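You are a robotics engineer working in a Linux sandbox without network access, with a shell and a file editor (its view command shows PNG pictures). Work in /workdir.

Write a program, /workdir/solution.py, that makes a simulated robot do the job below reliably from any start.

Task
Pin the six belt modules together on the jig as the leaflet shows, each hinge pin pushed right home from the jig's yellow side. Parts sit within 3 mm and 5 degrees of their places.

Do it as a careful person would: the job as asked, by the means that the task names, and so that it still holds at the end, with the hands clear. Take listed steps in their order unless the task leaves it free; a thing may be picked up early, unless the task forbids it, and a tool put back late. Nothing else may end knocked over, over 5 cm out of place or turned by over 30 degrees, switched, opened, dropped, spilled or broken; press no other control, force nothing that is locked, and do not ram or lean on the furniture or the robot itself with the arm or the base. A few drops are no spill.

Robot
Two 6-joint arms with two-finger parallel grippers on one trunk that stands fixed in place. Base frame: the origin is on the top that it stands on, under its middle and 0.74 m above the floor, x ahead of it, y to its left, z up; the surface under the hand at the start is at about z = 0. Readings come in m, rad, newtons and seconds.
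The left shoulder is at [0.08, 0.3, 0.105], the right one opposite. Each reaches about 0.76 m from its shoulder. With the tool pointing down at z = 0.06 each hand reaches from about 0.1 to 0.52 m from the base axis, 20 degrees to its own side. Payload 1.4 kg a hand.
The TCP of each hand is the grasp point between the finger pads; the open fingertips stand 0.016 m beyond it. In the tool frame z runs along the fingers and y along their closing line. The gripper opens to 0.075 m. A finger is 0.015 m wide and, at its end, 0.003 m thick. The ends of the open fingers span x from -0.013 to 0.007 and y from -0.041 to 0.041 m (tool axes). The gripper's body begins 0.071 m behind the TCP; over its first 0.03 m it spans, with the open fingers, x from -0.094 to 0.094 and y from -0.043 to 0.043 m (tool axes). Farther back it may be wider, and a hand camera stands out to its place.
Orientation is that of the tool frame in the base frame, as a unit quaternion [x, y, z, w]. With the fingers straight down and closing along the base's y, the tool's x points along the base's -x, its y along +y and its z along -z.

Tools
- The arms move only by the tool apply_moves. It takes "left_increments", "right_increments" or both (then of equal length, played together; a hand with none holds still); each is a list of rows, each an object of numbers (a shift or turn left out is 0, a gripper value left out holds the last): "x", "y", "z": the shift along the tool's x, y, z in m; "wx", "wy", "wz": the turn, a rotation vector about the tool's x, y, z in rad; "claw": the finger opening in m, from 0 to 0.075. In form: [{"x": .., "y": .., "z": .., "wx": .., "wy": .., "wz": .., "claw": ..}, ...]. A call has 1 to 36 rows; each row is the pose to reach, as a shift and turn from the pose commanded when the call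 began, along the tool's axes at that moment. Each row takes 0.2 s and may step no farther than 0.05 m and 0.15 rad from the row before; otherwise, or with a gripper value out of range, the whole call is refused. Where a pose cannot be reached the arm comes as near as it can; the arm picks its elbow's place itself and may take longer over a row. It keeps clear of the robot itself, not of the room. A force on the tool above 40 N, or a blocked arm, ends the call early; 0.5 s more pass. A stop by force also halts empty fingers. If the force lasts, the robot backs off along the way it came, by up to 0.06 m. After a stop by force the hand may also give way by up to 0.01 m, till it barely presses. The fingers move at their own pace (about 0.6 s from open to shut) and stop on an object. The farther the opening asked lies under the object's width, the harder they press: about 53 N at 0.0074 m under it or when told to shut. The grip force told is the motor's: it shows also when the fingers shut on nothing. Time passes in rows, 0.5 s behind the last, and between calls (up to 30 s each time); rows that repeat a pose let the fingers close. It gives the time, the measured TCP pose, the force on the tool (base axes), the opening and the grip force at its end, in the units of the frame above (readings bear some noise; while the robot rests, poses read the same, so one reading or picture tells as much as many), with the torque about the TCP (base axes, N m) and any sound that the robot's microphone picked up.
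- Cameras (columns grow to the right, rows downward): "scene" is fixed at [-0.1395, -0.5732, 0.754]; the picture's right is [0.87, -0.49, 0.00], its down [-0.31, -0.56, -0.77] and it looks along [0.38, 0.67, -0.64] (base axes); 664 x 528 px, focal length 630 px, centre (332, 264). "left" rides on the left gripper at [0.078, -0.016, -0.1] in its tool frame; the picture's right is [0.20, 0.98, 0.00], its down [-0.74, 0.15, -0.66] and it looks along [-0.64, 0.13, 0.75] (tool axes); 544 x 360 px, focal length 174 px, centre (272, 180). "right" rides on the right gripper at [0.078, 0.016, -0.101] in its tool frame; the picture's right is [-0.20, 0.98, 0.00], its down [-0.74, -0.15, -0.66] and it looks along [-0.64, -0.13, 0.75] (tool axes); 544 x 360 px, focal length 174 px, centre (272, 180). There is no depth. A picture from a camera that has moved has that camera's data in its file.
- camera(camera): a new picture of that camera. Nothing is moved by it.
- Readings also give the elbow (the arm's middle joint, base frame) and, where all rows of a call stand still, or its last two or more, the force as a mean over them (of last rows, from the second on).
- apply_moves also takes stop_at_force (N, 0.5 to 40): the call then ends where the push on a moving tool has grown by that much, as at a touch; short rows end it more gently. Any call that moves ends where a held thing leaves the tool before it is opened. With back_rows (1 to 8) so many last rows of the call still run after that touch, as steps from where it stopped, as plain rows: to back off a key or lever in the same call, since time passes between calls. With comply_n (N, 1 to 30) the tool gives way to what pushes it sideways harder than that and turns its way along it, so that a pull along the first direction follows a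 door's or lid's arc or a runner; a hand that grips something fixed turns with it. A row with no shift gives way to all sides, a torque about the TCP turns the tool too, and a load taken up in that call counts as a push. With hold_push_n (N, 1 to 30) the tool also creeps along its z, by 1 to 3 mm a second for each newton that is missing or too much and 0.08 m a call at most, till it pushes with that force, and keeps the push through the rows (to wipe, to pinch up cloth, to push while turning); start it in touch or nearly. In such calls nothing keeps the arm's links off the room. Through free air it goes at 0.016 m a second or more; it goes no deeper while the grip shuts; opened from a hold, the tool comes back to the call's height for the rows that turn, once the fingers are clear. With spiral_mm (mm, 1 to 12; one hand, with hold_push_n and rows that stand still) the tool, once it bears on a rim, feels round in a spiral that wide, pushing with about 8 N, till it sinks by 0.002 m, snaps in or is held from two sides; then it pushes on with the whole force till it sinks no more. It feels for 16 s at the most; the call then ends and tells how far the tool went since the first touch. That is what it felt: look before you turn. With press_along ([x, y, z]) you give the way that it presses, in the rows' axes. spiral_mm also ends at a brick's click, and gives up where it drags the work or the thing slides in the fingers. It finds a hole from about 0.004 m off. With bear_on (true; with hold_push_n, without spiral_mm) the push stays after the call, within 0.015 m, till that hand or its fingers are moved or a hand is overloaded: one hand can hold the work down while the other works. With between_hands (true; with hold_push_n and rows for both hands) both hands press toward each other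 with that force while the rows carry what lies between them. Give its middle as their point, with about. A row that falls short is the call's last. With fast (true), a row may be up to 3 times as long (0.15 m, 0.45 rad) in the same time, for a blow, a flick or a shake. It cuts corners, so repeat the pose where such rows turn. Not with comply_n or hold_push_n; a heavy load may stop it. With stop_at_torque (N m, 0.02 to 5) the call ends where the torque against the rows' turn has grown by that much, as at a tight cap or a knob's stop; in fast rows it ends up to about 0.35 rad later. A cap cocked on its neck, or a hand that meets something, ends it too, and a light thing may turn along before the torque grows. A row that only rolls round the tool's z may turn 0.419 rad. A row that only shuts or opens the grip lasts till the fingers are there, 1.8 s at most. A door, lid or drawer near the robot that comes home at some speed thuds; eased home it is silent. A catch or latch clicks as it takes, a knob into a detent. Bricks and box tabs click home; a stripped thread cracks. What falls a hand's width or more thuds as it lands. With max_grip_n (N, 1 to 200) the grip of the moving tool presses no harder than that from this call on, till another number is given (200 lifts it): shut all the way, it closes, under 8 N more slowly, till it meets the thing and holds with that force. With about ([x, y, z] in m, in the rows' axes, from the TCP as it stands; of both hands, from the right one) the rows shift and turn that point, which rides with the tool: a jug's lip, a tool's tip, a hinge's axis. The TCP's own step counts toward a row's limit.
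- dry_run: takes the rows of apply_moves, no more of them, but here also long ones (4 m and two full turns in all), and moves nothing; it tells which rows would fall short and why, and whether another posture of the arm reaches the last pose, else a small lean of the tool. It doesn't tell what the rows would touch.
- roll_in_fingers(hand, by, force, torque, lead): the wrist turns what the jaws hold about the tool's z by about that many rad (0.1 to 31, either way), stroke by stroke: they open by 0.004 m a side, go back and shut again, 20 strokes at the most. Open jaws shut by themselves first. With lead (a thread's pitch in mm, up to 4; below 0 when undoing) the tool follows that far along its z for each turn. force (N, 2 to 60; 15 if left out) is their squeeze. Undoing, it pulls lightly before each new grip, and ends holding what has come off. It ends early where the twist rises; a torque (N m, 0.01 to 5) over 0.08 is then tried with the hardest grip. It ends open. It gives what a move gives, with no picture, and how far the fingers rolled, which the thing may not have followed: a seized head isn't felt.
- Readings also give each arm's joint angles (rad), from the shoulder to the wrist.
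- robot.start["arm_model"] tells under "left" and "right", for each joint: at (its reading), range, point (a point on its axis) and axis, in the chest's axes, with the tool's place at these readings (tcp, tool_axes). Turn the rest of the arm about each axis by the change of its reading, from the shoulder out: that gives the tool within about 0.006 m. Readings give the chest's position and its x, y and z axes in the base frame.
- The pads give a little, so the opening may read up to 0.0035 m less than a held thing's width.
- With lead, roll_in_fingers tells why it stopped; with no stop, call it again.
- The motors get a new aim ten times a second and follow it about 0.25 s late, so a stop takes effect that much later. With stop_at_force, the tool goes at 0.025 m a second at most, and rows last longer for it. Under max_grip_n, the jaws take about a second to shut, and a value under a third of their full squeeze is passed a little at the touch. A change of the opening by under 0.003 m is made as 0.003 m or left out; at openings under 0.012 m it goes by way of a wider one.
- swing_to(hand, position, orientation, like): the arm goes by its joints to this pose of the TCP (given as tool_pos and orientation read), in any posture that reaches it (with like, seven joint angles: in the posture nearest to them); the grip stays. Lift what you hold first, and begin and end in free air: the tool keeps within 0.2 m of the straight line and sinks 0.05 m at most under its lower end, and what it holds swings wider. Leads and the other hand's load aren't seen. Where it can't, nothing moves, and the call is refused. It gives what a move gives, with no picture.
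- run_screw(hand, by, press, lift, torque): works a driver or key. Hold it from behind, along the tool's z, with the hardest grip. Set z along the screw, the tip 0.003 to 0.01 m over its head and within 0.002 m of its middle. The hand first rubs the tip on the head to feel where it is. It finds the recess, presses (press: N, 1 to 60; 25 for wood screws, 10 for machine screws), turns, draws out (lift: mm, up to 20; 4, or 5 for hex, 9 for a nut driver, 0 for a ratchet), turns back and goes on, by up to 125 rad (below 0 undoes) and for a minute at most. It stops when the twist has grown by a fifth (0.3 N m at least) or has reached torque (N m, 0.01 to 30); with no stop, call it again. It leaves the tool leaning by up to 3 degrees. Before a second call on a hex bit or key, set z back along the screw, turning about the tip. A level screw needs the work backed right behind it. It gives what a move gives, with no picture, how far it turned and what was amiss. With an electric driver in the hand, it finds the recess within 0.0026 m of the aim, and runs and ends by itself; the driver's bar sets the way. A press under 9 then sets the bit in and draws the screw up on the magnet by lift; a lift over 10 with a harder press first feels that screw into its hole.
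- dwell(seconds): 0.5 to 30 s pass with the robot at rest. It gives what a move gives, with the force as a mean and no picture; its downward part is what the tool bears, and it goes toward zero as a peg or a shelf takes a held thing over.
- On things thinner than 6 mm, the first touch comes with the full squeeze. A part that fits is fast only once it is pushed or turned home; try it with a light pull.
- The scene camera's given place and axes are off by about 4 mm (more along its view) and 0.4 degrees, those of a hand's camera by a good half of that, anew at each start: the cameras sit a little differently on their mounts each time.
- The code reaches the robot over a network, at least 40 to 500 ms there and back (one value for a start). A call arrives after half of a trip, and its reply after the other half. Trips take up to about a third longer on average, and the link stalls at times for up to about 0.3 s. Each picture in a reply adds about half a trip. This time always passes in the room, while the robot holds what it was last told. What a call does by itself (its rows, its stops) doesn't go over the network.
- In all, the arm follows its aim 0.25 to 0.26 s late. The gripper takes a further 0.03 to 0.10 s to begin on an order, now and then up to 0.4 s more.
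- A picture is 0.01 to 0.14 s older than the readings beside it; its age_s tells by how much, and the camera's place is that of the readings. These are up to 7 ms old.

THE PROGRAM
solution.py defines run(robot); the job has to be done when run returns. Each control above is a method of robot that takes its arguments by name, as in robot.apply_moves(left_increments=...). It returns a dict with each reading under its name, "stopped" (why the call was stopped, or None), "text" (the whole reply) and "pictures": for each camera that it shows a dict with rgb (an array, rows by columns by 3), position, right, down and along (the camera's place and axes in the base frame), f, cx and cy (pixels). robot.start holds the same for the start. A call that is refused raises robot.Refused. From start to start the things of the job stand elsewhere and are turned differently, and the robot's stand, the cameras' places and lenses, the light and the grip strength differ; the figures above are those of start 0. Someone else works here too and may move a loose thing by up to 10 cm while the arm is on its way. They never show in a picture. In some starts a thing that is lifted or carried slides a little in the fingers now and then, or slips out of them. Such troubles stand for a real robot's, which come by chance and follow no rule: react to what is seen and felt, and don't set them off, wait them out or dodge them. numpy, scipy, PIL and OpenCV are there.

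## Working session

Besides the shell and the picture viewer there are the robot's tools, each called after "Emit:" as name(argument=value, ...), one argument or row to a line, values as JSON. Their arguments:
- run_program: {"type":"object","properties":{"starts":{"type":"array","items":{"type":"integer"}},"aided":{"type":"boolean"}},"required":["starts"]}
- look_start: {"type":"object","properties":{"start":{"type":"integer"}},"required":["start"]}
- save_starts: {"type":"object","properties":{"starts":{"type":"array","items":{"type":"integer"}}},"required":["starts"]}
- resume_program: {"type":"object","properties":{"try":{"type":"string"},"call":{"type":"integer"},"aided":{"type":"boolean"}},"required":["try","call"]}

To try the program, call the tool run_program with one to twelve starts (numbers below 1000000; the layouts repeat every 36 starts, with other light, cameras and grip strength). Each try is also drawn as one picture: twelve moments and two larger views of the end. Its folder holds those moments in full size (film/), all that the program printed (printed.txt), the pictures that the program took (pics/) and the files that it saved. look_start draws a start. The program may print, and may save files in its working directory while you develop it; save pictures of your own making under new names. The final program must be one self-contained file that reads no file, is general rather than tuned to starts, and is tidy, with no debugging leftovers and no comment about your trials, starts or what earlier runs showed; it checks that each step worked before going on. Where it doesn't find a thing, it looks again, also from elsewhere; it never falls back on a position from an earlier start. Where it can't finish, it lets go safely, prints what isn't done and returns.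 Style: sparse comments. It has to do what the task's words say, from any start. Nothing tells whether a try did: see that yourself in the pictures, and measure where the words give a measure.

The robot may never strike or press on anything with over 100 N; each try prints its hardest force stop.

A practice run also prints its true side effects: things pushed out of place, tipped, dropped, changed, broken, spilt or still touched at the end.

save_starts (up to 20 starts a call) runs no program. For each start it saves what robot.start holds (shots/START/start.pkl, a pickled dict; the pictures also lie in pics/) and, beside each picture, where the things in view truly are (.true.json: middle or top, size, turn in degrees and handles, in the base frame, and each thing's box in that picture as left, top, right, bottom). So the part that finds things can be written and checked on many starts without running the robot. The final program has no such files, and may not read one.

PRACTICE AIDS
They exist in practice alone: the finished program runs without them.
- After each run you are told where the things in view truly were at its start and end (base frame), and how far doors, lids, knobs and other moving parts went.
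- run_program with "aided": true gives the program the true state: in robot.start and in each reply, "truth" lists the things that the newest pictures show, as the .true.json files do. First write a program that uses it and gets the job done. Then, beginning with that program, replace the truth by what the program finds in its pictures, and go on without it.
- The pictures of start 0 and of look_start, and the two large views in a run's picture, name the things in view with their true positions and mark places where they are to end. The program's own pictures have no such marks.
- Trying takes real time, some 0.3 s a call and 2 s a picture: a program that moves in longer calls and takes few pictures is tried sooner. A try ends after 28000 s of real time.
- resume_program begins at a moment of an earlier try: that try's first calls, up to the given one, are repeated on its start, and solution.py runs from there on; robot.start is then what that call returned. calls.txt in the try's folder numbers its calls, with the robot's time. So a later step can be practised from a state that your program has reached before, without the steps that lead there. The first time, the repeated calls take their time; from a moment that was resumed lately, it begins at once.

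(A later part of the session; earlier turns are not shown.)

Emit:
run_program(
  starts=[1012,1013,1014,1015,1016,1017,1018,1019,1020,1021,1022,1023],
)

```text
start 1012: the program ran to its end; ended at 818 s after 428 calls; force stops 0; side effects: none; picture: runs/045_start1012/film.png
truly, at the start (base frame, m): belt module middle [0.151, 0.151, 0.008], turned 70.0 degrees; flight module middle [0.436, 0.298, 0.022], turned -91.0 degrees; belt module middle [0.335, 0.213, 0.008], turned -162.0 degrees; belt module middle [0.309, 0.341, 0.008], turned -114.0 degrees; flight module middle [0.195, 0.513, 0.022], turned -148.0 degrees; belt module middle [0.195, 0.414, 0.008], turned 113.0 degrees; hinge pin middle [0.267, -0.153, 0.021], turned -90.0 degrees; hinge pin middle [0.267, -0.198, 0.021], turned -90.0 degrees; hinge pin middle [0.267, -0.284, 0.021], turned -90.0 degrees; hinge pin middle [0.267, -0.325, 0.021], turned -90.0 degrees; leaflet middle [0.54, 0.011, 0.133], turned -107.0 degrees
truly, at the end (base frame, m): belt module middle [0.255, -0.045, 0.044], turned 90.0 degrees; flight module middle [0.255, 0.107, 0.058], turned 91.0 degrees; belt module middle [0.255, 0.031, 0.044], turned 92.0 degrees; belt module middle [0.255, 0.145, 0.044], turned 91.0 degrees; flight module middle [0.255, -0.007, 0.058], turned 90.0 degrees; belt module middle [0.255, 0.069, 0.044], turned -89.0 degrees; hinge pin middle [0.249, 0.126, 0.044], turned -89.0 degrees; hinge pin middle [0.25, 0.088, 0.044], turned -89.0 degrees; hinge pin middle [0.25, 0.05, 0.044], turned -89.0 degrees; hinge pin middle [0.25, -0.026, 0.044], turned -90.0 degrees; hinge pin middle [0.25, 0.012, 0.044], turned -89.0 degrees
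The belt is pinned.

start 1013: the program ran to its end; ended at 827 s after 414 calls; force stops 0; side effects: none; picture: runs/045_start1013/film.png
truly, at the start (base frame, m): belt module middle [0.157, -0.003, 0.008], turned -57.0 degrees; flight module middle [0.363, 0.103, 0.022], turned 163.0 degrees; belt module middle [0.351, 0.009, 0.008], turned -85.0 degrees; belt module middle [0.268, 0.119, 0.008], turned -71.0 degrees; flight module middle [0.096, 0.097, 0.022], turned 31.0 degrees; belt module middle [0.33, 0.24, 0.008], turned 123.0 degrees; hinge pin middle [0.267, -0.353, 0.021], turned -90.0 degrees; hinge pin middle [0.267, -0.398, 0.021], turned -90.0 degrees; hinge pin middle [0.267, -0.439, 0.021], turned -90.0 degrees; hinge pin middle [0.267, -0.484, 0.021], turned -90.0 degrees; hinge pin middle [0.267, -0.525, 0.021], turned -90.0 degrees
truly, at the end (base frame, m): belt module middle [0.255, -0.131, 0.044], turned -89.0 degrees; flight module middle [0.255, -0.093, 0.058], turned 90.0 degrees; belt module middle [0.255, -0.055, 0.044], turned -88.0 degrees; belt module middle [0.255, -0.169, 0.044], turned -90.0 degrees; flight module middle [0.255, -0.207, 0.058], turned 90.0 degrees; belt module middle [0.255, -0.245, 0.044], turned -89.0 degrees; hinge pin middle [0.25, -0.074, 0.044], turned -89.0 degrees; hinge pin middle [0.25, -0.112, 0.044], turned -90.0 degrees; hinge pin middle [0.25, -0.226, 0.044], turned -90.0 degrees
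The belt is pinned.

start 1014: the program ran to its end; ended at 799 s after 410 calls; force stops 0; side effects: none; picture: runs/045_start1014/film.png
truly, at the start (base frame, m): belt module middle [0.227, 0.017, 0.008], turned 54.0 degrees; flight module middle [0.331, 0.104, 0.022], turned 158.0 degrees; belt module middle [0.379, -0.014, 0.008], turned -84.0 degrees; belt module middle [0.12, 0.142, 0.008], turned -174.0 degrees; flight module middle [0.33, 0.248, 0.022], turned 170.0 degrees; belt module middle [0.471, 0.193, 0.008], turned -107.0 degrees; hinge pin middle [0.267, -0.403, 0.021], turned -90.0 degrees; hinge pin middle [0.267, -0.448, 0.021], turned -90.0 degrees; hinge pin middle [0.267, -0.489, 0.021], turned -90.0 degrees; hinge pin middle [0.267, -0.534, 0.021], turned -90.0 degrees; hinge pin middle [0.267, -0.575, 0.021], turned -90.0 degrees; leaflet middle [0.495, -0.312, 0.133], turned -91.0 degrees
truly, at the end (base frame, m): belt module middle [0.255, -0.105, 0.044], turned 92.0 degrees; flight module middle [0.255, -0.257, 0.058], turned -90.0 degrees; belt module middle [0.255, -0.181, 0.044], turned -91.0 degrees; belt module middle [0.255, -0.295, 0.044], turned 90.0 degrees; flight module middle [0.255, -0.143, 0.058], turned 90.0 degrees; belt module middle [0.255, -0.219, 0.044], turned 90.0 degrees; hinge pin middle [0.25, -0.124, 0.044], turned -89.0 degrees; hinge pin middle [0.25, -0.276, 0.044], turned -90.0 degrees; hinge pin middle [0.25, -0.238, 0.044], turned -90.0 degrees; hinge pin middle [0.249, -0.2, 0.044], turned -90.0 degrees; hinge pin middle [0.249, -0.162, 0.044], turned -90.0 degrees
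Setback while module 1 is not on the jig: something is not where it was.
The belt is pinned.

start 1015: the program ran to its end; ended at 995 s after 447 calls; force stops 0; side effects: none; picture: runs/045_start1015/film.png
truly, at the start (base frame, m): belt module middle [0.101, 0.101, 0.008], turned 50.0 degrees; flight module middle [0.466, 0.219, 0.022], turned 2.0 degrees; belt module middle [0.331, 0.172, 0.008], turned -23.0 degrees; belt module middle [0.186, 0.183, 0.008], turned 84.0 degrees; belt module middle [0.303, 0.326, 0.008], turned 125.0 degrees; hinge pin middle [0.267, -0.253, 0.021], turned -90.0 degrees; hinge pin middle [0.267, -0.298, 0.021], turned -90.0 degrees; hinge pin middle [0.267, -0.339, 0.021], turned -90.0 degrees; hinge pin middle [0.267, -0.384, 0.021], turned -90.0 degrees; hinge pin middle [0.267, -0.425, 0.021], turned -90.0 degrees; leaflet middle [0.489, -0.102, 0.133], turned -94.0 degrees
truly, at the end (base frame, m): belt module middle [0.255, -0.069, 0.044], turned 90.0 degrees; flight module middle [0.255, -0.107, 0.058], turned -90.0 degrees; belt module middle [0.255, -0.031, 0.044], turned -90.0 degrees; belt module middle [0.255, -0.145, 0.044], turned 90.0 degrees; flight module middle [0.255, 0.007, 0.058], turned 92.0 degrees; belt module middle [0.255, 0.045, 0.044], turned -88.0 degrees; hinge pin middle [0.25, -0.05, 0.044], turned -90.0 degrees; hinge pin middle [0.25, -0.012, 0.044], turned -89.0 degrees; hinge pin middle [0.25, 0.026, 0.044], turned -88.0 degrees; hinge pin middle [0.25, -0.088, 0.044], turned -90.0 degrees; hinge pin middle [0.25, -0.126, 0.044], turned -90.0 degrees
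The belt is pinned.

start 1016: the program ran to its end; ended at 843 s after 427 calls; force stops 0; side effects: none; picture: runs/045_start1016/film.png
truly, at the start (base frame, m): belt module middle [0.157, -0.035, 0.008], turned -146.0 degrees; flight module middle [0.461, 0.028, 0.022], turned 113.0 degrees; belt module middle [0.336, 0.014, 0.008], turned 75.0 degrees; belt module middle [0.25, 0.011, 0.008], turned -84.0 degrees; flight module middle [0.325, 0.249, 0.022], turned -176.0 degrees; belt module middle [0.463, 0.128, 0.008], turned 163.0 degrees; hinge pin middle [0.267, -0.403, 0.021], turned -90.0 degrees; hinge pin middle [0.267, -0.448, 0.021], turned -90.0 degrees; hinge pin middle [0.267, -0.489, 0.021], turned -90.0 degrees; hinge pin middle [0.267, -0.534, 0.021], turned -90.0 degrees; hinge pin middle [0.267, -0.575, 0.021], turned -90.0 degrees
truly, at the end (base frame, m): belt module middle [0.255, -0.181, 0.044], turned 90.0 degrees; flight module middle [0.255, -0.257, 0.058], turned -90.0 degrees; belt module middle [0.255, -0.219, 0.044], turned -90.0 degrees; belt module middle [0.255, -0.105, 0.044], turned -88.0 degrees; flight module middle [0.255, -0.143, 0.058], turned 90.0 degrees; belt module middle [0.255, -0.295, 0.044], turned -90.0 degrees; hinge pin middle [0.25, -0.124, 0.044], turned -89.0 degrees; hinge pin middle [0.25, -0.276, 0.044], turned -90.0 degrees; hinge pin middle [0.25, -0.238, 0.044], turned -90.0 degrees; hinge pin middle [0.25, -0.2, 0.044], turned -90.0 degrees; hinge pin middle [0.25, -0.162, 0.044], turned -90.0 degrees
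The belt is pinned.

start 1017: the program ran to its end; ended at 962 s after 421 calls; force stops 0; side effects: none; picture: runs/045_start1017/film.png
truly, at the start (base frame, m): belt module middle [0.144, 0.409, 0.008], turned -43.0 degrees; flight module middle [0.294, 0.498, 0.022], turned -90.0 degrees; belt module middle [0.357, 0.336, 0.008], turned 82.0 degrees; belt module middle [0.121, 0.557, 0.008], turned -126.0 degrees; flight module middle [0.185, 0.658, 0.022], turned -136.0 degrees; belt module middle [0.355, 0.592, 0.008], turned -96.0 degrees; hinge pin middle [0.267, 0.047, 0.021], turned -90.0 degrees; hinge pin middle [0.267, 0.002, 0.021], turned -90.0 degrees; hinge pin middle [0.267, -0.039, 0.021], turned -90.0 degrees; hinge pin middle [0.267, -0.084, 0.021], turned -90.0 degrees; hinge pin middle [0.267, -0.125, 0.021], turned -90.0 degrees
truly, at the end (base frame, m): belt module middle [0.255, 0.155, 0.044], turned -90.0 degrees; flight module middle [0.255, 0.307, 0.058], turned 91.0 degrees; belt module middle [0.255, 0.345, 0.044], turned 92.0 degrees; belt module middle [0.255, 0.269, 0.044], turned 91.0 degrees; flight module middle [0.255, 0.193, 0.058], turned 92.0 degrees; belt module middle [0.255, 0.231, 0.044], turned 91.0 degrees; hinge pin middle [0.25, 0.25, 0.044], turned -89.0 degrees; hinge pin middle [0.25, 0.212, 0.044], turned -88.0 degrees; hinge pin middle [0.25, 0.174, 0.044], turned -89.0 degrees
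The belt is pinned.

start 1018: the program ran to its end; ended at 902 s after 423 calls; force stops 0; side effects: none; picture: runs/045_start1018/film.png
truly, at the start (base frame, m): belt module middle [0.163, 0.14, 0.008], turned -76.0 degrees; flight module middle [0.381, 0.394, 0.022], turned -94.0 degrees; belt module middle [0.226, 0.313, 0.008], turned -104.0 degrees; belt module middle [0.223, 0.396, 0.008], turned 79.0 degrees; flight module middle [0.092, 0.494, 0.022], turned 160.0 degrees; belt module middle [0.476, 0.381, 0.008], turned -142.0 degrees; hinge pin middle [0.267, -0.153, 0.021], turned -90.0 degrees; hinge pin middle [0.267, -0.198, 0.021], turned -90.0 degrees; hinge pin middle [0.267, -0.284, 0.021], turned -90.0 degrees; hinge pin middle [0.267, -0.325, 0.021], turned -90.0 degrees; leaflet middle [0.53, 0.001, 0.133], turned -95.0 degrees
truly, at the end (base frame, m): belt module middle [0.255, -0.045, 0.044], turned -90.0 degrees; flight module middle [0.255, 0.107, 0.058], turned 91.0 degrees; belt module middle [0.255, 0.031, 0.044], turned 92.0 degrees; belt module middle [0.255, 0.145, 0.044], turned -89.0 degrees; flight module middle [0.255, -0.007, 0.058], turned -89.0 degrees; belt module middle [0.255, 0.069, 0.044], turned 91.0 degrees; hinge pin middle [0.25, 0.126, 0.044], turned -89.0 degrees; hinge pin middle [0.25, 0.088, 0.044], turned -89.0 degrees; hinge pin middle [0.25, 0.05, 0.044], turned -89.0 degrees; hinge pin middle [0.249, -0.026, 0.044], turned -90.0 degrees; hinge pin middle [0.25, 0.012, 0.044], turned -89.0 degrees
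The belt is pinned.

start 1019: the program ran to its end; ended at 338 s after 123 calls; force stops 0; side effects: none; picture: runs/045_start1019/film.png
truly, at the start (base frame, m): belt module middle [0.033, -0.113, 0.008], turned -111.0 degrees; flight module middle [0.282, 0.097, 0.022], turned 160.0 degrees; belt module middle [0.144, 0.008, 0.008], turned -81.0 degrees; flight module middle [0.131, 0.203, 0.022], turned -59.0 degrees; belt module middle [0.439, 0.175, 0.008], turned 118.0 degrees; hinge pin middle [0.167, -0.403, 0.021], turned -90.0 degrees; hinge pin middle [0.167, -0.448, 0.021], turned -90.0 degrees; hinge pin middle [0.167, -0.489, 0.021], turned -90.0 degrees; hinge pin middle [0.167, -0.534, 0.021], turned -90.0 degrees; hinge pin middle [0.167, -0.575, 0.021], turned -90.0 degrees
truly, at the end (base frame, m): belt module middle [0.033, -0.113, 0.008], turned -111.0 degrees; flight module middle [0.155, -0.143, 0.058], turned 90.0 degrees; belt module middle [0.155, -0.105, 0.044], turned 90.0 degrees; belt module middle [0.155, -0.181, 0.044], turned -90.0 degrees; flight module middle [0.131, 0.203, 0.022], turned -59.0 degrees; belt module middle [0.155, -0.219, 0.044], turned 90.0 degrees; hinge pin middle [0.167, -0.403, 0.021], turned -90.0 degrees; hinge pin middle [0.167, -0.448, 0.021], turned -90.0 degrees; hinge pin middle [0.167, -0.489, 0.021], turned -90.0 degrees; hinge pin middle [0.167, -0.534, 0.021], turned -90.0 degrees; hinge pin middle [0.167, -0.575, 0.021], turned -90.0 degrees
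Setback while module 5 is not on the jig: no hand can bring a part to its place.
Setback while module 5 is not on the jig: no hand can bring a part to its place.
Setback while module 6 is not on the jig: no hand can bring a part to its place.
Setback while module 6 is not on the jig: no hand can bring a part to its place.
Not done: module 5 is not on the jig; module 6 is not on the jig; pin 5 is not home; pin 4 is not home; pin 3 is not home; pin 2 is not home; pin 1 is not home

start 1020: the program ran to its end; ended at 832 s after 426 calls; force stops 0; side effects: none; picture: runs/045_start1020/film.png
truly, at the start (base frame, m): belt module middle [0.196, 0.025, 0.008], turned 4.0 degrees; flight module middle [0.382, 0.098, 0.022], turned 2.0 degrees; belt module middle [0.381, 0.014, 0.008], turned -58.0 degrees; belt module middle [0.124, 0.126, 0.008], turned -170.0 degrees; flight module middle [0.153, 0.22, 0.022], turned -18.0 degrees; belt module middle [0.316, 0.236, 0.008], turned -136.0 degrees; hinge pin middle [0.267, -0.403, 0.021], turned -90.0 degrees; hinge pin middle [0.267, -0.448, 0.021], turned -90.0 degrees; hinge pin middle [0.267, -0.489, 0.021], turned -90.0 degrees; hinge pin middle [0.267, -0.534, 0.021], turned -90.0 degrees; hinge pin middle [0.267, -0.575, 0.021], turned -90.0 degrees
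truly, at the end (base frame, m): belt module middle [0.255, -0.105, 0.044], turned 92.0 degrees; flight module middle [0.255, -0.143, 0.058], turned -90.0 degrees; belt module middle [0.255, -0.181, 0.044], turned -90.0 degrees; belt module middle [0.255, -0.219, 0.044], turned 91.0 degrees; flight module middle [0.255, -0.257, 0.058], turned -90.0 degrees; belt module middle [0.255, -0.295, 0.044], turned 89.0 degrees; hinge pin middle [0.25, -0.124, 0.044], turned -89.0 degrees; hinge pin middle [0.25, -0.2, 0.044], turned -90.0 degrees; hinge pin middle [0.25, -0.162, 0.044], turned -90.0 degrees
The belt is pinned.

start 1021: the program ran to its end; ended at 916 s after 437 calls; force stops 0; side effects: none; picture: runs/045_start1021/film.png
truly, at the start (base frame, m): belt module middle [0.21, 0.149, 0.008], turned 53.0 degrees; flight module middle [0.304, 0.207, 0.022], turned 25.0 degrees; belt module middle [0.333, 0.11, 0.008], turned 117.0 degrees; belt module middle [0.164, 0.304, 0.008], turned 149.0 degrees; flight module middle [0.273, 0.398, 0.022], turned 51.0 degrees; belt module middle [0.376, 0.368, 0.008], turned -30.0 degrees; hinge pin middle [0.267, -0.253, 0.021], turned -90.0 degrees; hinge pin middle [0.267, -0.298, 0.021], turned -90.0 degrees; hinge pin middle [0.267, -0.339, 0.021], turned -90.0 degrees; hinge pin middle [0.267, -0.384, 0.021], turned -90.0 degrees; hinge pin middle [0.267, -0.425, 0.021], turned -90.0 degrees; leaflet middle [0.518, -0.022, 0.133], turned -86.0 degrees
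truly, at the end (base frame, m): belt module middle [0.255, 0.045, 0.044], turned 91.0 degrees; flight module middle [0.255, -0.107, 0.058], turned -90.0 degrees; belt module middle [0.255, -0.069, 0.044], turned 90.0 degrees; belt module middle [0.255, -0.145, 0.044], turned -90.0 degrees; flight module middle [0.255, 0.007, 0.058], turned -88.0 degrees; belt module middle [0.255, -0.031, 0.044], turned -90.0 degrees; hinge pin middle [0.249, -0.088, 0.044], turned -90.0 degrees; hinge pin middle [0.25, -0.012, 0.044], turned -88.0 degrees; hinge pin middle [0.25, 0.026, 0.044], turned -88.0 degrees; hinge pin middle [0.25, -0.05, 0.044], turned -90.0 degrees; hinge pin middle [0.25, -0.126, 0.044], turned -90.0 degrees
The belt is pinned.

start 1022: the program ran to its end; ended at 1029 s after 358 calls; force stops 0; side effects: none; picture: runs/045_start1022/film.png
truly, at the start (base frame, m): belt module middle [-0.009, 0.414, 0.008], turned -54.0 degrees; flight module middle [0.329, 0.511, 0.022], turned 165.0 degrees; belt module middle [0.247, 0.398, 0.008], turned -37.0 degrees; belt module middle [0.191, 0.596, 0.008], turned -12.0 degrees; flight module middle [0.049, 0.609, 0.022], turned 58.0 degrees; belt module middle [0.411, 0.631, 0.008], turned -84.0 degrees; hinge pin middle [0.167, 0.047, 0.021], turned -90.0 degrees; hinge pin middle [0.167, 0.002, 0.021], turned -90.0 degrees; hinge pin middle [0.167, -0.039, 0.021], turned -90.0 degrees; hinge pin middle [0.167, -0.084, 0.021], turned -90.0 degrees; hinge pin middle [0.167, -0.125, 0.021], turned -90.0 degrees; leaflet middle [0.447, 0.218, 0.133], turned -83.0 degrees
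truly, at the end (base frame, m): belt module middle [0.155, 0.155, 0.044], turned 90.0 degrees; flight module middle [0.155, 0.193, 0.058], turned 90.0 degrees; belt module middle [0.155, 0.269, 0.044], turned 90.0 degrees; belt module middle [0.155, 0.345, 0.044], turned 89.0 degrees; flight module middle [0.155, 0.307, 0.058], turned 89.0 degrees; belt module middle [0.155, 0.231, 0.044], turned -90.0 degrees; hinge pin middle [0.294, -0.052, 0.005], turned -136.0 degrees; hinge pin middle [0.167, 0.002, 0.021], turned -90.0 degrees; hinge pin middle [0.167, -0.039, 0.021], turned -90.0 degrees; hinge pin middle [0.167, -0.084, 0.021], turned -90.0 degrees; hinge pin middle [0.167, -0.125, 0.021], turned -90.0 degrees
Setback while module 2 is not on the jig: something is not where it was.
Setback while pin 2 is not home: no hand can bring a part to its place.
Setback while pin 2 is not home: no hand can bring a part to its place.
Setback while pin 1 is not home: no hand can bring a part to its place.
Setback while pin 1 is not home: no hand can bring a part to its place.
Setback while pin 3 is not home: no hand can bring a part to its place.
Setback while pin 3 is not home: no hand can bring a part to its place.
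Setback while pin 4 is not home: no hand can bring a part to its place.
Setback while pin 4 is not home: no hand can bring a part to its place.
Setback while pin 5 is not home: the right arm fell short: out of reach.
Setback while pin 5 is not home: the right arm fell short: out of reach.
Setback while pin 5 is not home: the right arm fell short: out of reach.
Setback while pin 5 is not home: the right arm fell short: out of reach.
Setback while pin 5 is not home: the right arm fell short: out of reach.
Setback while pin 5 is not home: the right arm fell short: out of reach.
Setback while pin 5 is not home: the right arm fell short: out of reach.
Setback while pin 5 is not home: the right arm fell short: out of reach.
Setback while pin 5 is not home: the right arm fell short: out of reach.
Setback while pin 5 is not home: the right arm fell short: out of reach.
Not done: pin 2 is not home; pin 1 is not home; pin 3 is not home; pin 4 is not home; pin 5 is not home

start 1023: the program ran to its end; ended at 827 s after 406 calls; force stops 0; side effects: none; picture: runs/045_start1023/film.png
truly, at the start (base frame, m): belt module middle [0.112, 0.134, 0.008], turned -109.0 degrees; flight module middle [0.456, 0.354, 0.022], turned 35.0 degrees; belt module middle [0.352, 0.309, 0.008], turned 153.0 degrees; belt module middle [0.253, 0.29, 0.008], turned -104.0 degrees; flight module middle [0.22, 0.403, 0.022], turned 178.0 degrees; belt module middle [0.361, 0.473, 0.008], turned 65.0 degrees; hinge pin middle [0.267, -0.153, 0.021], turned -90.0 degrees; hinge pin middle [0.267, -0.198, 0.021], turned -90.0 degrees; hinge pin middle [0.267, -0.239, 0.021], turned -90.0 degrees; hinge pin middle [0.267, -0.284, 0.021], turned -90.0 degrees; hinge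 pin middle [0.267, -0.325, 0.021], turned -90.0 degrees; leaflet middle [0.468, -0.011, 0.133], turned -76.0 degrees
truly, at the end (base frame, m): belt module middle [0.255, -0.045, 0.044], turned -89.0 degrees; flight module middle [0.255, -0.007, 0.058], turned -89.0 degrees; belt module middle [0.255, 0.031, 0.044], turned 92.0 degrees; belt module middle [0.255, 0.145, 0.044], turned 91.0 degrees; flight module middle [0.255, 0.107, 0.058], turned 91.0 degrees; belt module middle [0.255, 0.069, 0.044], turned -89.0 degrees; hinge pin middle [0.25, 0.126, 0.044], turned -89.0 degrees; hinge pin middle [0.25, 0.088, 0.044], turned -89.0 degrees; hinge pin middle [0.25, 0.05, 0.044], turned -88.0 degrees; hinge pin middle [0.25, -0.026, 0.044], turned -89.0 degrees; hinge pin middle [0.25, 0.012, 0.044], turned -89.0 degrees
The belt is pinned.
```

View /workdir/runs/045_start1022/film.png

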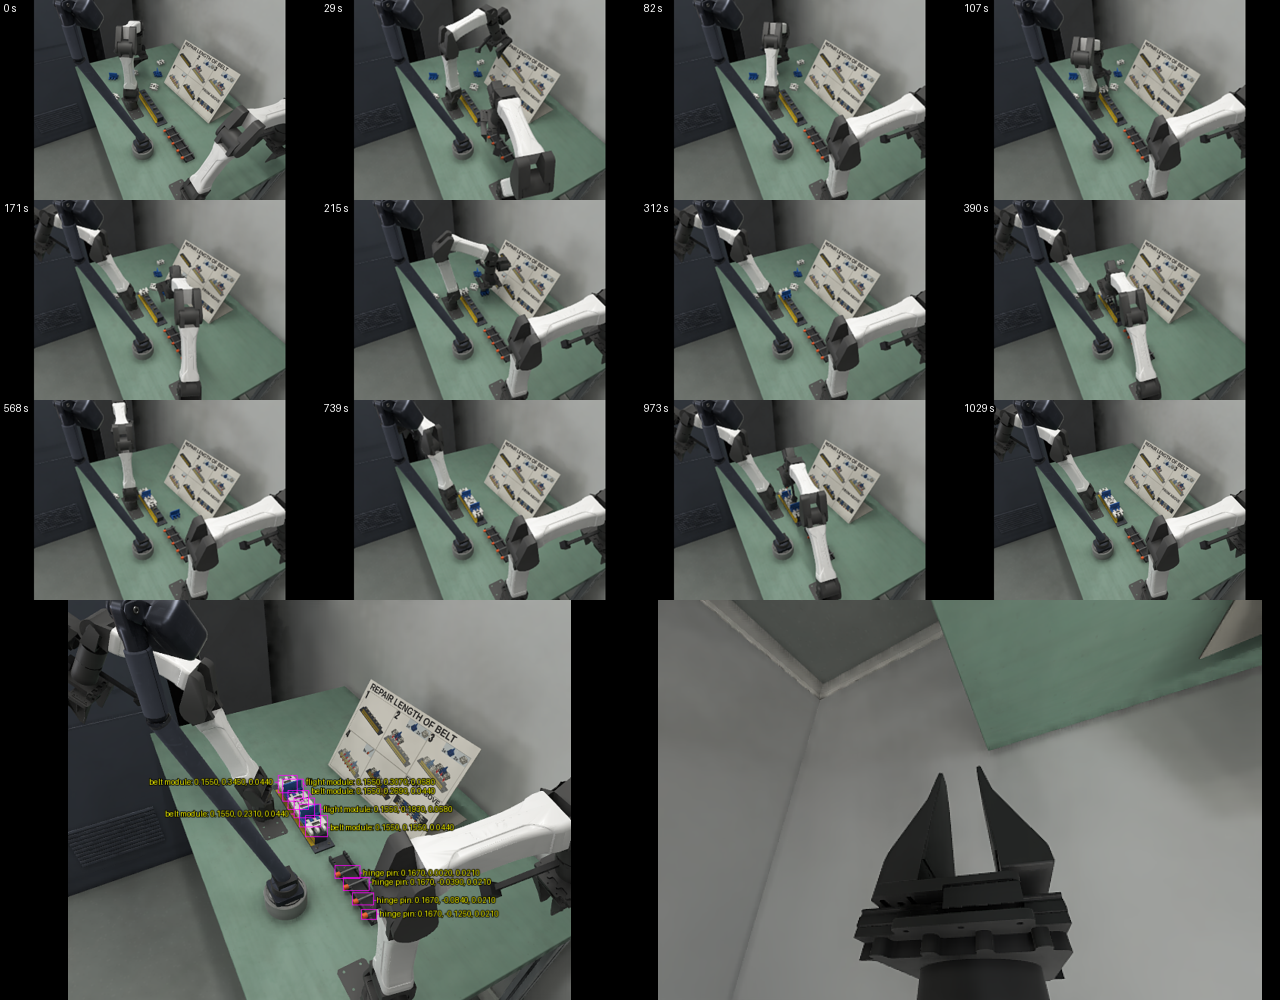

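View /workdir/runs/045_start1019/film.png

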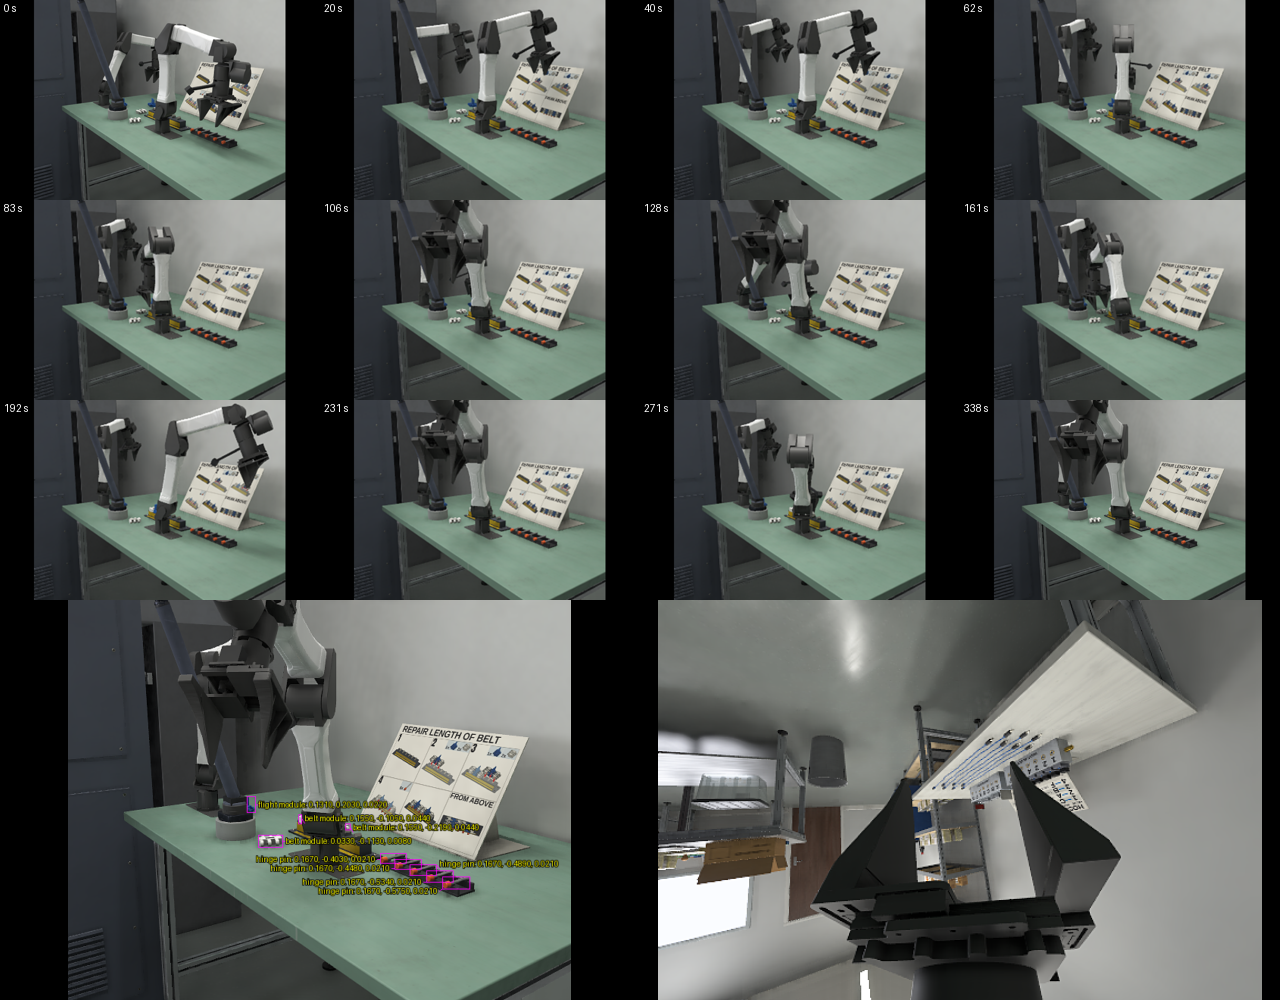

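```bash
cd /workdir && cat src/c_shapes.py src/h_plan.py
```

```text
# ---------------------------------------------------------------- shapes (drawn in mm)

MM = 0.001
TABLE, WHITE, BLUE, YELLOW, ORANGE, DARK, STEEL, OTHER = range(8)


def box(x0, x1, y0, y1, z0, z1):
    return np.array(list(itertools.product((x0, x1), (y0, y1), (z0, z1))), float)


def lathe(profile, y=0.0, sides=16):
    angles = (np.arange(sides) + .5) * 2 * np.pi / sides
    return np.array([(x, y + 1.006 * r * np.cos(a), 1.006 * r * np.sin(a)) for x, r in profile for a in angles])


class Solid:
    """A convex piece of one colour."""

    def __init__(self, corners, colour, outlined=True):
        self.corners, self.colour, self.edges = corners * MM, colour, []
        hull = ConvexHull(self.corners)
        self.planes = np.unique(hull.equations.round(7), axis=0)
        self.centre = self.corners.mean(0)
        self.radius = norm(self.corners - self.centre).max()
        normals = hull.equations[:, :3]
        for i, k in itertools.product(range(len(normals) * outlined), range(3)):
            j = hull.neighbors[i, k]
            if j > i and normals[i] @ normals[j] < .9999:
                self.edges.append((*self.corners[np.delete(hull.simplices[i], k)], normals[i], normals[j]))

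    def outside(self, points):
        """A lower bound of the distance; below zero inside."""
        beyond = norm(np.maximum(np.maximum(self.corners.min(0) - points, points - self.corners.max(0)), 0))
        return np.maximum((points @ self.planes[:, :3].T + self.planes[:, 3]).max(-1), np.where(beyond > 0, beyond, -1))

    def entry(self, origin, rays):
        slope = rays @ self.planes[:, :3].T
        with np.errstate(divide="ignore", invalid="ignore"):
            t = -(self.planes[:, :3] @ origin + self.planes[:, 3]) / slope
        near, far = np.where(slope < 0, t, 0).max(1), np.where(slope > 0, t, np.inf).min(1)
        return np.where(near < far - 1e-4, near, np.inf)


class Shape:
    """Solids with sample points on their edges, and coarser blocks to keep clear of."""

    def __init__(self, solids, blocks=(), spacing=1.5 * MM):
        self.solids, self.blocks = solids, [Solid(b, OTHER, False) for b in blocks]
        self.corners = np.vstack([s.corners for s in solids])
        samples = [np.zeros((0, 13))]
        for solid in solids:
            twins = [s for s in solids if s is not solid and s.colour == solid.colour]
            rows = [np.r_[a + (b - a) * (k + .5) / n, unit(b - a), n1, n2, norm(b - a) / n]
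                    for a, b, n1, n2 in solid.edges for n in [round(norm(b - a) / spacing)] for k in range(n)]
            rows = np.reshape(rows, (-1, 13))
            for twin in twins:
                rows = rows[twin.outside(rows[:, :3]) > 1e-5]
            samples.append(rows)
        self.points, self.tangents, self.faces_a, self.faces_b, lengths = np.split(np.vstack(samples), [3, 6, 9, 12], 1)
        self.lengths = lengths[:, 0]


def module_shape(colour):
    """x runs along the hinges; the origin is the middle of the slot."""
    solids, blocks = [], [box(-27.5, 27.5, -10.2, 10.2, -8, 8)]
    for turn in ([1, 1, 1], [-1, -1, 1]):
        solids += [Solid(box(11, 27.5, -10.2, 10.2, -7.9, 7.9) * turn, colour),
                   Solid(box(-11, 11, 5, 10.2, -7.9, 7.9) * turn, colour)]
        for x in (23.3, 4.65, -14.):
            solids += [Solid(lathe([(x - 4.2, 7.6), (x + 4.2, 7.6)], 19.1) * turn, colour),
                       Solid(box(x - 4.2, x + 4.2, 10.2, 19.1, -7.45, 7.45) * turn, colour, False)]
        blocks.append(lathe([(-18.2, 7.8), (27.5, 7.8)], 19.1, 8) * turn)
    if colour == BLUE:
        blocks.append(box(-26.8, 26.8, -2.3, 2.3, 7.9, 35.9))
        solids.append(Solid(blocks[-1], colour))
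    return Shape(solids, blocks)


def jig_shape():
    blocks = [box(-29.6, 29.6, -149.7, 149.7, 0, 5.1), box(-17.9, 17.9, -124.6, 124.6, 5.1, 35.2)]
    solids = [Solid(b, DARK) for b in blocks]
    solids += [Solid(box(-29.7, -17.9, -125, 125, 5.1, 5.3), YELLOW), Solid(box(-18.1, -17.9, -125, 125, 5.7, 29.5), YELLOW)]
    for y in PEGS / MM:
        peg = np.vstack([box(-10.5, 10.5, -4.5, 4.5, 35.2, 43.2), box(-8.65, 8.65, -2.7, 2.7, 49.4, 49.4)])
        solids.append(Solid(peg + y * Y, STEEL))
    return Shape(solids, blocks + [box(-10.5, 10.5, -99.5, 99.5, 35.2, 49.4)], 2 * MM)


def pin_shape():
    """x runs from the head to the tip."""
    head, shaft = [(-34, 6), (-22, 6)], [(-22, 2.58), (28, 2.58), (34, 1.2)]
    return Shape([Solid(lathe(head), ORANGE), Solid(lathe(shaft, sides=12), STEEL)],
                 [lathe(head, sides=8), lathe(shaft, sides=8)], 1.0 * MM)


def rack_shape():
    rails = (-23.7, -17.8), (17.3, 23)
    blocks = [box(-24.1, 26.5, -104.6, 104.6, .8, 3.7)] + [box(*x, -104.5, 104.5, 3.7, 17.1) for x in rails]
    middles = [y * Y for y in CRADLES[:, 1] / MM]
    lugs = [box(*x, 3.6 * side, 6.1 * side, 17.1, 20.8) + y for x in rails for y in middles for side in (1, -1)]
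    return Shape([Solid(b, DARK) for b in blocks + lugs], blocks + [box(*rails[0], -6.5, 6.5, 17, 22) + y for y in middles], 2 * MM)


def leaflet_shape():
    """The printed side faces -x; the origin is the middle of its foot."""
    prism = np.array([(x, y, z) for y in (-210, 210) for x, z in ((0, 0), (193, 0), (116, 265), (108, 265))], float)
    return Shape([Solid(prism, OTHER, False)], [prism])


def finger_shape(side):
    """In the tool's axes, with the pad at y = 0."""
    cuts = [[(6, 0, 14.2), (6, 2.7, 14.2), (-5.8, 0, 13.3), (-5.8, 2.7, 13.3)],
            [(6.4, .7, -12.8), (6.4, 7.3, -12.8), (-29.6, .9, -12.8), (-29.6, 3.6, -12.8)],
            [(6.4, 3.4, -54.5), (6.4, 24.8, -54.5), (-57.5, 2.3, -54.5), (-57.5, 5, -54.5)]]
    solids = [Solid(np.array(a + b) * [1, side, 1], DARK) for a, b in zip(cuts, cuts[1:])]
    blocks = [np.array(cuts[0] + cuts[1]), np.vstack([box(-31, 6.4, 1, 9, -12.8, -12.8), box(-60, 6.4, 3, 25, -54.5, -54.5)])]
    return Shape(solids + [Solid(box(-60, 8, 1, 27, -71, -54.5) * [1, side, 1], DARK, False)], blocks, 2 * MM)


PEGS = (2.5 - np.arange(6)) * 38 * MM
HINGES = (PEGS[1:] + PEGS[:-1]) / 2
BELT = (WHITE, BLUE, WHITE, WHITE, BLUE, WHITE)     # the leaflet's order, from the left
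BELT_HEIGHT, BELT_HALF_WIDTH, MODULE_HALF_HEIGHT = 43.2 * MM, 27.5 * MM, 8 * MM
PIN_HALF, PIN_NECK, HEAD_MIDDLE, HEAD_RADIUS = 34 * MM, -22 * MM, -28 * MM, 6 * MM
CRADLES = np.array([(-3.4, y, 20.6) for y in (86, 41, 0, -45, -86)]) * MM

SHAPES = {WHITE: module_shape(WHITE), BLUE: module_shape(BLUE), ORANGE: pin_shape(), "jig": jig_shape(),
          "rack": rack_shape(), "leaflet": leaflet_shape(), "finger+": finger_shape(1), "finger-": finger_shape(-1),
          "palm": Shape([Solid(box(-94, 12, -45, 45, -92, -57), DARK, False)])}


# ---------------------------------------------------------------- ways to hold and to push

FINGERTIP = 14.5 * MM * Z
FINGER_RIM = skin(SHAPES["finger+"].solids[:1], .5 * MM)
ABOVE = 18 * MM                     # at this height over its seat a module clears its neighbours
LET_GO = np.array([22, 28, 31.5, 34.5, 38]) * MM    # how far from home a pin may be left
TIPPING = 36.5 * MM                 # farther out than this, it tips a module that isn't pinned on its other side


def holding(tip, yaw, tilt=0.0):
    """The tool's pose in a part's axes: the fingertip at a place, turned about the vertical, then about the pads' axis."""
    return pose(tip, rot(yaw * Z) @ DOWN @ rot(tilt * Y)) @ pose(-FINGERTIP)


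def raised(T, height):
    return pose(height * Z) @ T


def drawn(T, distance):
    return T @ pose(-distance * Z)


def afloat(tools, height):
    """Lifts tool poses until the fingertips are this far above the table."""
    tips = np.vstack([(FINGER_RIM + 6 * MM * Y) * [1, side, 1] for side in (1, -1)])
    lift = np.maximum(height - carry(tools, tips)[..., 2].min(-1), 0)
    return tools + np.multiply.outer(lift, pose(Z) - pose())


def hover(T):
    return drawn(raised(T, ABOVE), 40 * MM)


def pusher(yaw, half, slope, lean, roll):
    """Shut fingers behind a pin's head, by the half width and the slope of their leading side."""
    slant = max(slope - lean, 0)
    edge = pose([-PIN_HALF - 11 * MM * np.tan(slant), 0, -5 * MM], rot(-lean * Y))
    return turned(roll * X) @ edge @ holding(-half * X, yaw), 4 * slant ** 2 + .3 * (lean ** 2 + roll ** 2)


def pin_grip(yaw, tilt, depth, shaft=None):
    """On a pin's head, or on its shaft from a given point on; costly if the pads get little of it."""
    grip = holding(np.zeros(3), yaw, tilt)
    grip = raised(grip, -depth - carry(grip, FINGER_RIM)[:, 2].min())
    x, _, z = carry(grip, FINGER_RIM).T
    low, under = x[z < 2.5 * MM], x[z < -1 * MM]
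    if shaft is None:
        shift = min(PIN_NECK - (2 if yaw else 3.5) * MM - low.max(), HEAD_MIDDLE - (under.min() + under.max()) / 2)
        under = np.clip(under + shift, -PIN_HALF, PIN_NECK)
    else:
        shift = max(shaft - low.min(), PIN_NECK + 2 * MM - x[z < 7 * MM].min())
    price = tilt ** 2 + 3 * ramp(np.ptp(under), 8 * MM, 2.5 * MM) ** 2 + .7 * (depth < 6 * MM) + (depth < 3.5 * MM)
    price += 2 * (shaft is not None)
    return pose(shift * X) @ grip, price, 12 * MM if shaft is None else 5.4 * MM


def table_of(choices):
    return tuple(map(np.array, zip(*choices)))


# Grips with their prices and widths, turns of the part under the hand, openings to come with, and ways to be laid down.
Handling = collections.namedtuple("Handling", "grips prices widths turns turn_prices openings leans yaws")
MODULE = Handling(*table_of((holding([0, 0, -2.5 * MM], yaw, tilt), 2 * tilt ** 2 + abs(np.cos(yaw)), 55.2 * MM)
                            for yaw in degrees(0, 270, 90) for tilt in degrees(-48, 48, 6)),
                  *table_of((turned(yaw * Z), 3 * bool(yaw)) for yaw in degrees(-12, 12, 12)),
                  [71 * MM], pose(MODULE_HALF_HEIGHT * Z)[None], degrees(0, 300, 60))
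PIN = Handling(*table_of(pin_grip(yaw, tilt, *np.array(where) * MM) for where in ([7.5], [5], [6, -11], [3.8, -16], [3.2, -8])
                         for yaw, most in ((0, 24), (np.pi, 40)) for tilt in degrees(-40, most, 8)),
               *table_of((turned(roll * X), 1.5 * roll ** 2 + 9 * roll ** 4) for roll in degrees(-60, 60, 20)),
               [24 * MM, 18 * MM, 13 * MM],
               np.array([pose([PIN_HALF, 0, 2.2 * MM], rot((PIN_SLOPE + lean) * Y)) @ pose(-PIN_HALF * X)
                         for lean in degrees(0, 60, 20)]),
               degrees(0, 315, 45))
HANDLING = {WHITE: MODULE, BLUE: MODULE, ORANGE: PIN}
FLIPS = np.array([pose(), turned(np.pi * Z)])
ROLLS = table_of((turned(roll * X), .5 * roll ** 2) for roll in degrees(-70, 70, 10))
PUSHERS = table_of(pusher(yaw, half * MM, slope, lean, roll) for lean in degrees(-30, 40, 10) for roll in degrees(-75, 75, 15)
                   for yaw, half, slope in ((0, 5.8, .73), (np.pi / 2, 2.7, .17), (np.pi, 6, 0), (-np.pi / 2, 2.7, .17)))
OUTLOOKS = table_of((turned(yaw * Z) @ pose(R=DOWN @ rot(tilt * Y)) @ pose([-.02, 0, -.12]), tilt ** 2)
                    for yaw in degrees(0, 330, 30) for tilt in degrees(-40, 40, 20))


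# ---------------------------------------------------------------- choosing among them

def cheapest(costs):
    return costs.min(), np.unravel_index(costs.argmin(), costs.shape)


def letting_go(tools):
    return (drawn(tools, 14 * MM), 18 * MM), (tools, 18 * MM), (tools, 5 * MM)


class Ways:
    """The ways (arm, variant, grip) to pass a row of stations (tool poses, opening), and how awkward each is."""

    def __init__(self, scene, stations, extra, ignore=()):
        self.scene, self.stations, self.rehearsed = scene, stations, set()
        self.costs = np.array([self.rate(arm, ignore) for arm in scene.arms]) + extra if stations else extra

    def rate(self, arm, ignore):
        qs = np.array([joints_for(arm.hand, tools.reshape(-1, 4, 4)) for tools, _ in self.stations])
        spare = np.minimum(slack(qs - arm.bias.value), np.nan_to_num(qs[..., 2]) - .36).min(0)
        good = spare > .025
        room = np.ones((3, len(good)))
        for q, (_, width) in zip(qs[::-1], self.stations[::-1]):
            if good.any():
                room[:, good] = np.minimum(arm.room(q[good], width, ignore=ignore, alone=True), room[:, good])
                good &= (room.T > [2 * MM, .3 * MM, 3 * MM]).all(1)
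        stretch = ramp(np.nan_to_num(qs[..., 2]).min(0), 1.1, .4)
        squeeze = ramp(room[[0, 1, 2, 2]].T, np.array([.025, .003, .035, .013]), 0) ** 2 @ [3, 1.5, 3, 12]
        cost = 2 * ramp(spare, .15, 0) ** 2 + stretch ** 2 + squeeze
        return np.where(good, cost, np.inf).reshape(self.stations[0][0].shape[:2])

    def works(self, way):
        """Whether there is a route to the first station; if not, the way is struck out."""
        if self.stations and way not in self.rehearsed:
            self.rehearsed.add(way)
            arm, (tools, width) = self.scene.arms[way[0]], self.stations[0]
            self.scene.make_way(arm)
            try:
                arm.route(arm.posture(tools[way[1:]]), width, [0])
            except Trouble:
                self.costs[way] = np.inf
                log('   refused', arm.hand, way[1:])
        return np.isfinite(self.costs[way])


def settle(chains, patience=80):
    """The cheapest chain of legs that works, as (cost, chain, ways). The Ways of one leg share arm and grip."""
    def choice(chain):
        total, picks = len(chain) - 1, []
        for leg in chain:
            cost, (a, k) = cheapest(sum(ways.costs.min(1) for ways in leg))
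            total += cost
            picks += [(a, ways.costs[a, :, k].argmin(), k) for ways in leg]
        return total, chain, picks

    for _ in range(patience * bool(chains)):
        cost, chain, picks = min(map(choice, chains), key=lambda found: found[0])
        if np.isinf(cost):
            break
        if all(ways.works(way) for ways, way in zip(sum(chain, []), picks)):
            return cost, chain, picks
    return np.inf, None, None


Plan = collections.namedtuple("Plan", "part arm opening turn grip width variant site")


class Planner:
    def __init__(self, scene):
        self.scene, self.rng, self.unrest = scene, np.random.default_rng(0), 0.0

    def ways(self, stations, extra=0.0, ignore=()):
        ways = Ways(self.scene, stations, extra, ignore)
        ways.costs += self.unrest * self.rng.random(ways.costs.shape[::2])[:, None]
        return ways

    def single(self, stations, extra, ignore=()):
        """The best (cost, arm, number) among tool poses, the nearer to where the arm stands the better."""
        ways = self.ways([(tools[None], width) for tools, width in stations], extra, ignore)
        for costs, arm in zip(ways.costs, self.scene.arms):
            costs += .08 * np.nan_to_num(norm(joints_for(arm.hand, stations[0][0]) - arm.q))
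        cost, _, picks = settle([[[ways]]])
        return (cost, self.scene.arms[picks[0][0]], picks[0][2]) if picks else (cost, None, None)

    def at_rest(self, part, tools, extra=0.0, opening=None):
        """Ways to take or leave a part with the tool at these poses (variant, grip)."""
        handling = HANDLING[part.kind]
        wide, shut = opening or handling.openings[0], handling.widths.max() - MM
        return self.ways([(hover(tools), wide), (raised(tools, ABOVE), wide), (tools, shut), (tools, wide)], extra, [part])

    def taking(self, part):
        """Ways to pick a part up; in a tight place, with a narrower opening and off its middle."""
        handling, found = HANDLING[part.kind], []
        for tight, opening in enumerate(handling.openings):
            asides = np.array([0, 2.2, -2.2][:3 if tight else 1]) * MM
            turns = np.concatenate([handling.turns @ pose(aside * Y) for aside in asides])
            play = (opening - handling.widths) / 2 - np.repeat(abs(asides), len(handling.turns))[:, None]
            prices = handling.prices + np.tile(handling.turn_prices, len(asides))[:, None] + 2 * tight + 2 * ramp(play, 3 * MM, MM)
            tools = (part.pose @ turns)[:, None] @ handling.grips
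            found.append(self.at_rest(part, tools, np.where(play > MM, prices, np.inf), opening))
            if part.parent or found[-1].costs.min() < 4:
                break
        return min(found, key=lambda ways: ways.costs.min())

    def pushing(self, number, out, pins=()):
        home, behind = (self.scene.hinge(number, d) @ PUSHERS[0] for d in (0, out + 4 * MM))
        return self.single([(raised(behind, ABOVE), 0), (behind, 0), (home, 0)], PUSHERS[1], pins)

    def feeding(self, number, grips, prices):
        """Ways to start a pin into its hinge; the variants are where it is let go and how the hand is rolled."""
        tools = ROLLS[0][:, None] @ grips
        front = np.concatenate([self.scene.hinge(number, self.scene.run_up(number)) @ tools] * len(LET_GO))
        end = np.concatenate([self.scene.hinge(number, out) @ tools for out in LET_GO])
        stations = [(raised(front, ABOVE), 12 * MM), (front, 12 * MM), *letting_go(end)]
        return self.ways(stations, (prices[:, None] + ROLLS[1]).reshape(-1, 1))

    def righting(self, pin, number):
        """A grip on a pin that droops from its hinge, from which it can be fed on."""
        holds, wide = PIN.turns[:, None] @ PIN.grips, PIN.openings[0]
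        tools, end = pin.pose @ holds, self.scene.hinge(number, LET_GO[1]) @ holds
        stations = [(hover(tools), wide), (tools, wide), *letting_go(end)]
        _, _, picks = settle([[[self.ways(stations, PIN.prices + PIN.turn_prices[:, None], [pin])]]])
        if not picks:
            raise NoWay("no hand can get at a drooping pin")
        a, turn, k = picks[0]
        log('RIGHT', self.scene.arms[a].hand, turn, k)
        return Plan(pin, self.scene.arms[a], wide, PIN.turns[turn], PIN.grips[k], PIN.widths[k], None, None)

    def clearings(self, part):
        """Free places on the table among the things of the job, the nearest to the jig first."""
        scene = self.scene
        spots = np.array([(x, scene.jig.place[1] + y, 12 * MM) for x in np.arange(.15, .56, .05) for y in np.arange(-.48, .5, .06)])
        spots = spots[(scene.elbow_room(spots, part) > .06) & (norm(spots - BASES[:, None]).min(0) > .13)]
        return spots[np.argsort(norm(spots - scene.jig.place) - np.minimum(norm(spots - BASES[:, None]).min(0), .25))]

    def sites(self, part, spots):
        return [level(*spot[:2], 0, yaw) for spot in spots for yaw in HANDLING[part.kind].yaws]

    def laying(self, part, site, grips):
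        """Ways to lay a part down: flat, or on a slant if it has swung in the fingers."""
        leans = HANDLING[part.kind].leans[:None if len(grips) == 1 else 1]
        return self.at_rest(part, afloat(site @ leans[:, None] @ grips, 3 * MM), 2. * np.arange(len(leans))[:, None])

    def resting_place(self, part):
        """Where and on which slant the hand that holds a part can lay it down."""
        holding = Ways(self.scene, [], self.holder(part))
        sites = {self.laying(part, site, inv(part.value)[None]): site for site in self.sites(part, self.clearings(part)[:20])}
        _, chain, picks = settle([[[holding, ways]] for ways in sites])
        if not chain:
            raise NoWay("there is no place to lay a part down")
        return sites[chain[0][1]], picks[1][1]

    def holder(self, part):
        return np.where([[[arm is part.parent]] for arm in self.scene.arms], 0, np.inf)

    def carry_plan(self, parts, giving, regrip):
        """Which hand takes which part how: straight to its place, or else to the table for another grip."""
        arms, handling = self.scene.arms, HANDLING[parts[0].kind]
        held = [part for part in parts if part.parent in arms]
        if held:
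            grips = inv(held[0].value)[None]
            takings = {held[0]: Ways(self.scene, [], self.holder(held[0]))}
        else:
            grips, takings = handling.grips, {part: self.taking(part) for part in parts}
        takings = {part: ways for part, ways in takings.items() if np.isfinite(ways.costs).any()}
        onward = giving(handling.grips) if takings and (regrip or not held) else None
        direct = giving(grips) if held else onward
        chains = [[[ways, direct]] for part, ways in takings.items() if part not in regrip]
        cost, chain, picks = settle(chains)
        sites = {}
        if takings and cost > 4:
            part, taking = min(takings.items(), key=lambda item: item[1].costs.min())
            onward, spots = onward or giving(handling.grips), self.clearings(part)
            for batch in np.array_split(spots, len(spots) // 5 + 1):
                for site in self.sites(part, batch):
                    putting = self.laying(part, site, grips)
                    if np.isfinite(putting.costs.min(1) + taking.costs.min(1)).any():
                        retaking = self.at_rest(part, site @ handling.leans[:1, None] @ handling.grips, handling.prices)
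                        chains.append([[taking, putting], [retaking, onward]])
                        sites[putting] = site
                cost, chain, picks = settle(chains)
                if chain:
                    break
        if not chain:
            raise NoWay("no hand can bring a part to its place")
        (a, turn, k), (_, variant, _) = picks[:2]
        part, site = next(part for part, ways in takings.items() if ways is chain[0][0]), sites.get(chain[0][1])
        log('PLAN', part.kind, part.place * 1e3, arms[a].hand, round(cost, 2), 'turn', turn, 'grip', k, 'open', chain[0][0].stations and chain[0][0].stations[-1][1], 'variant', variant, 'rest', None if site is None else site[:3, 3] * 1e3, [tuple(map(int, p)) for p in picks[2:]])
        if held:
            return Plan(part, arms[a], None, None, None, None, variant, site)
        tools, opening = chain[0][0].stations[-1]
        turn = inv(part.pose) @ tools[turn, k] @ inv(grips[k])
        return Plan(part, arms[a], opening, turn, grips[k], handling.widths[k], variant, site)
```

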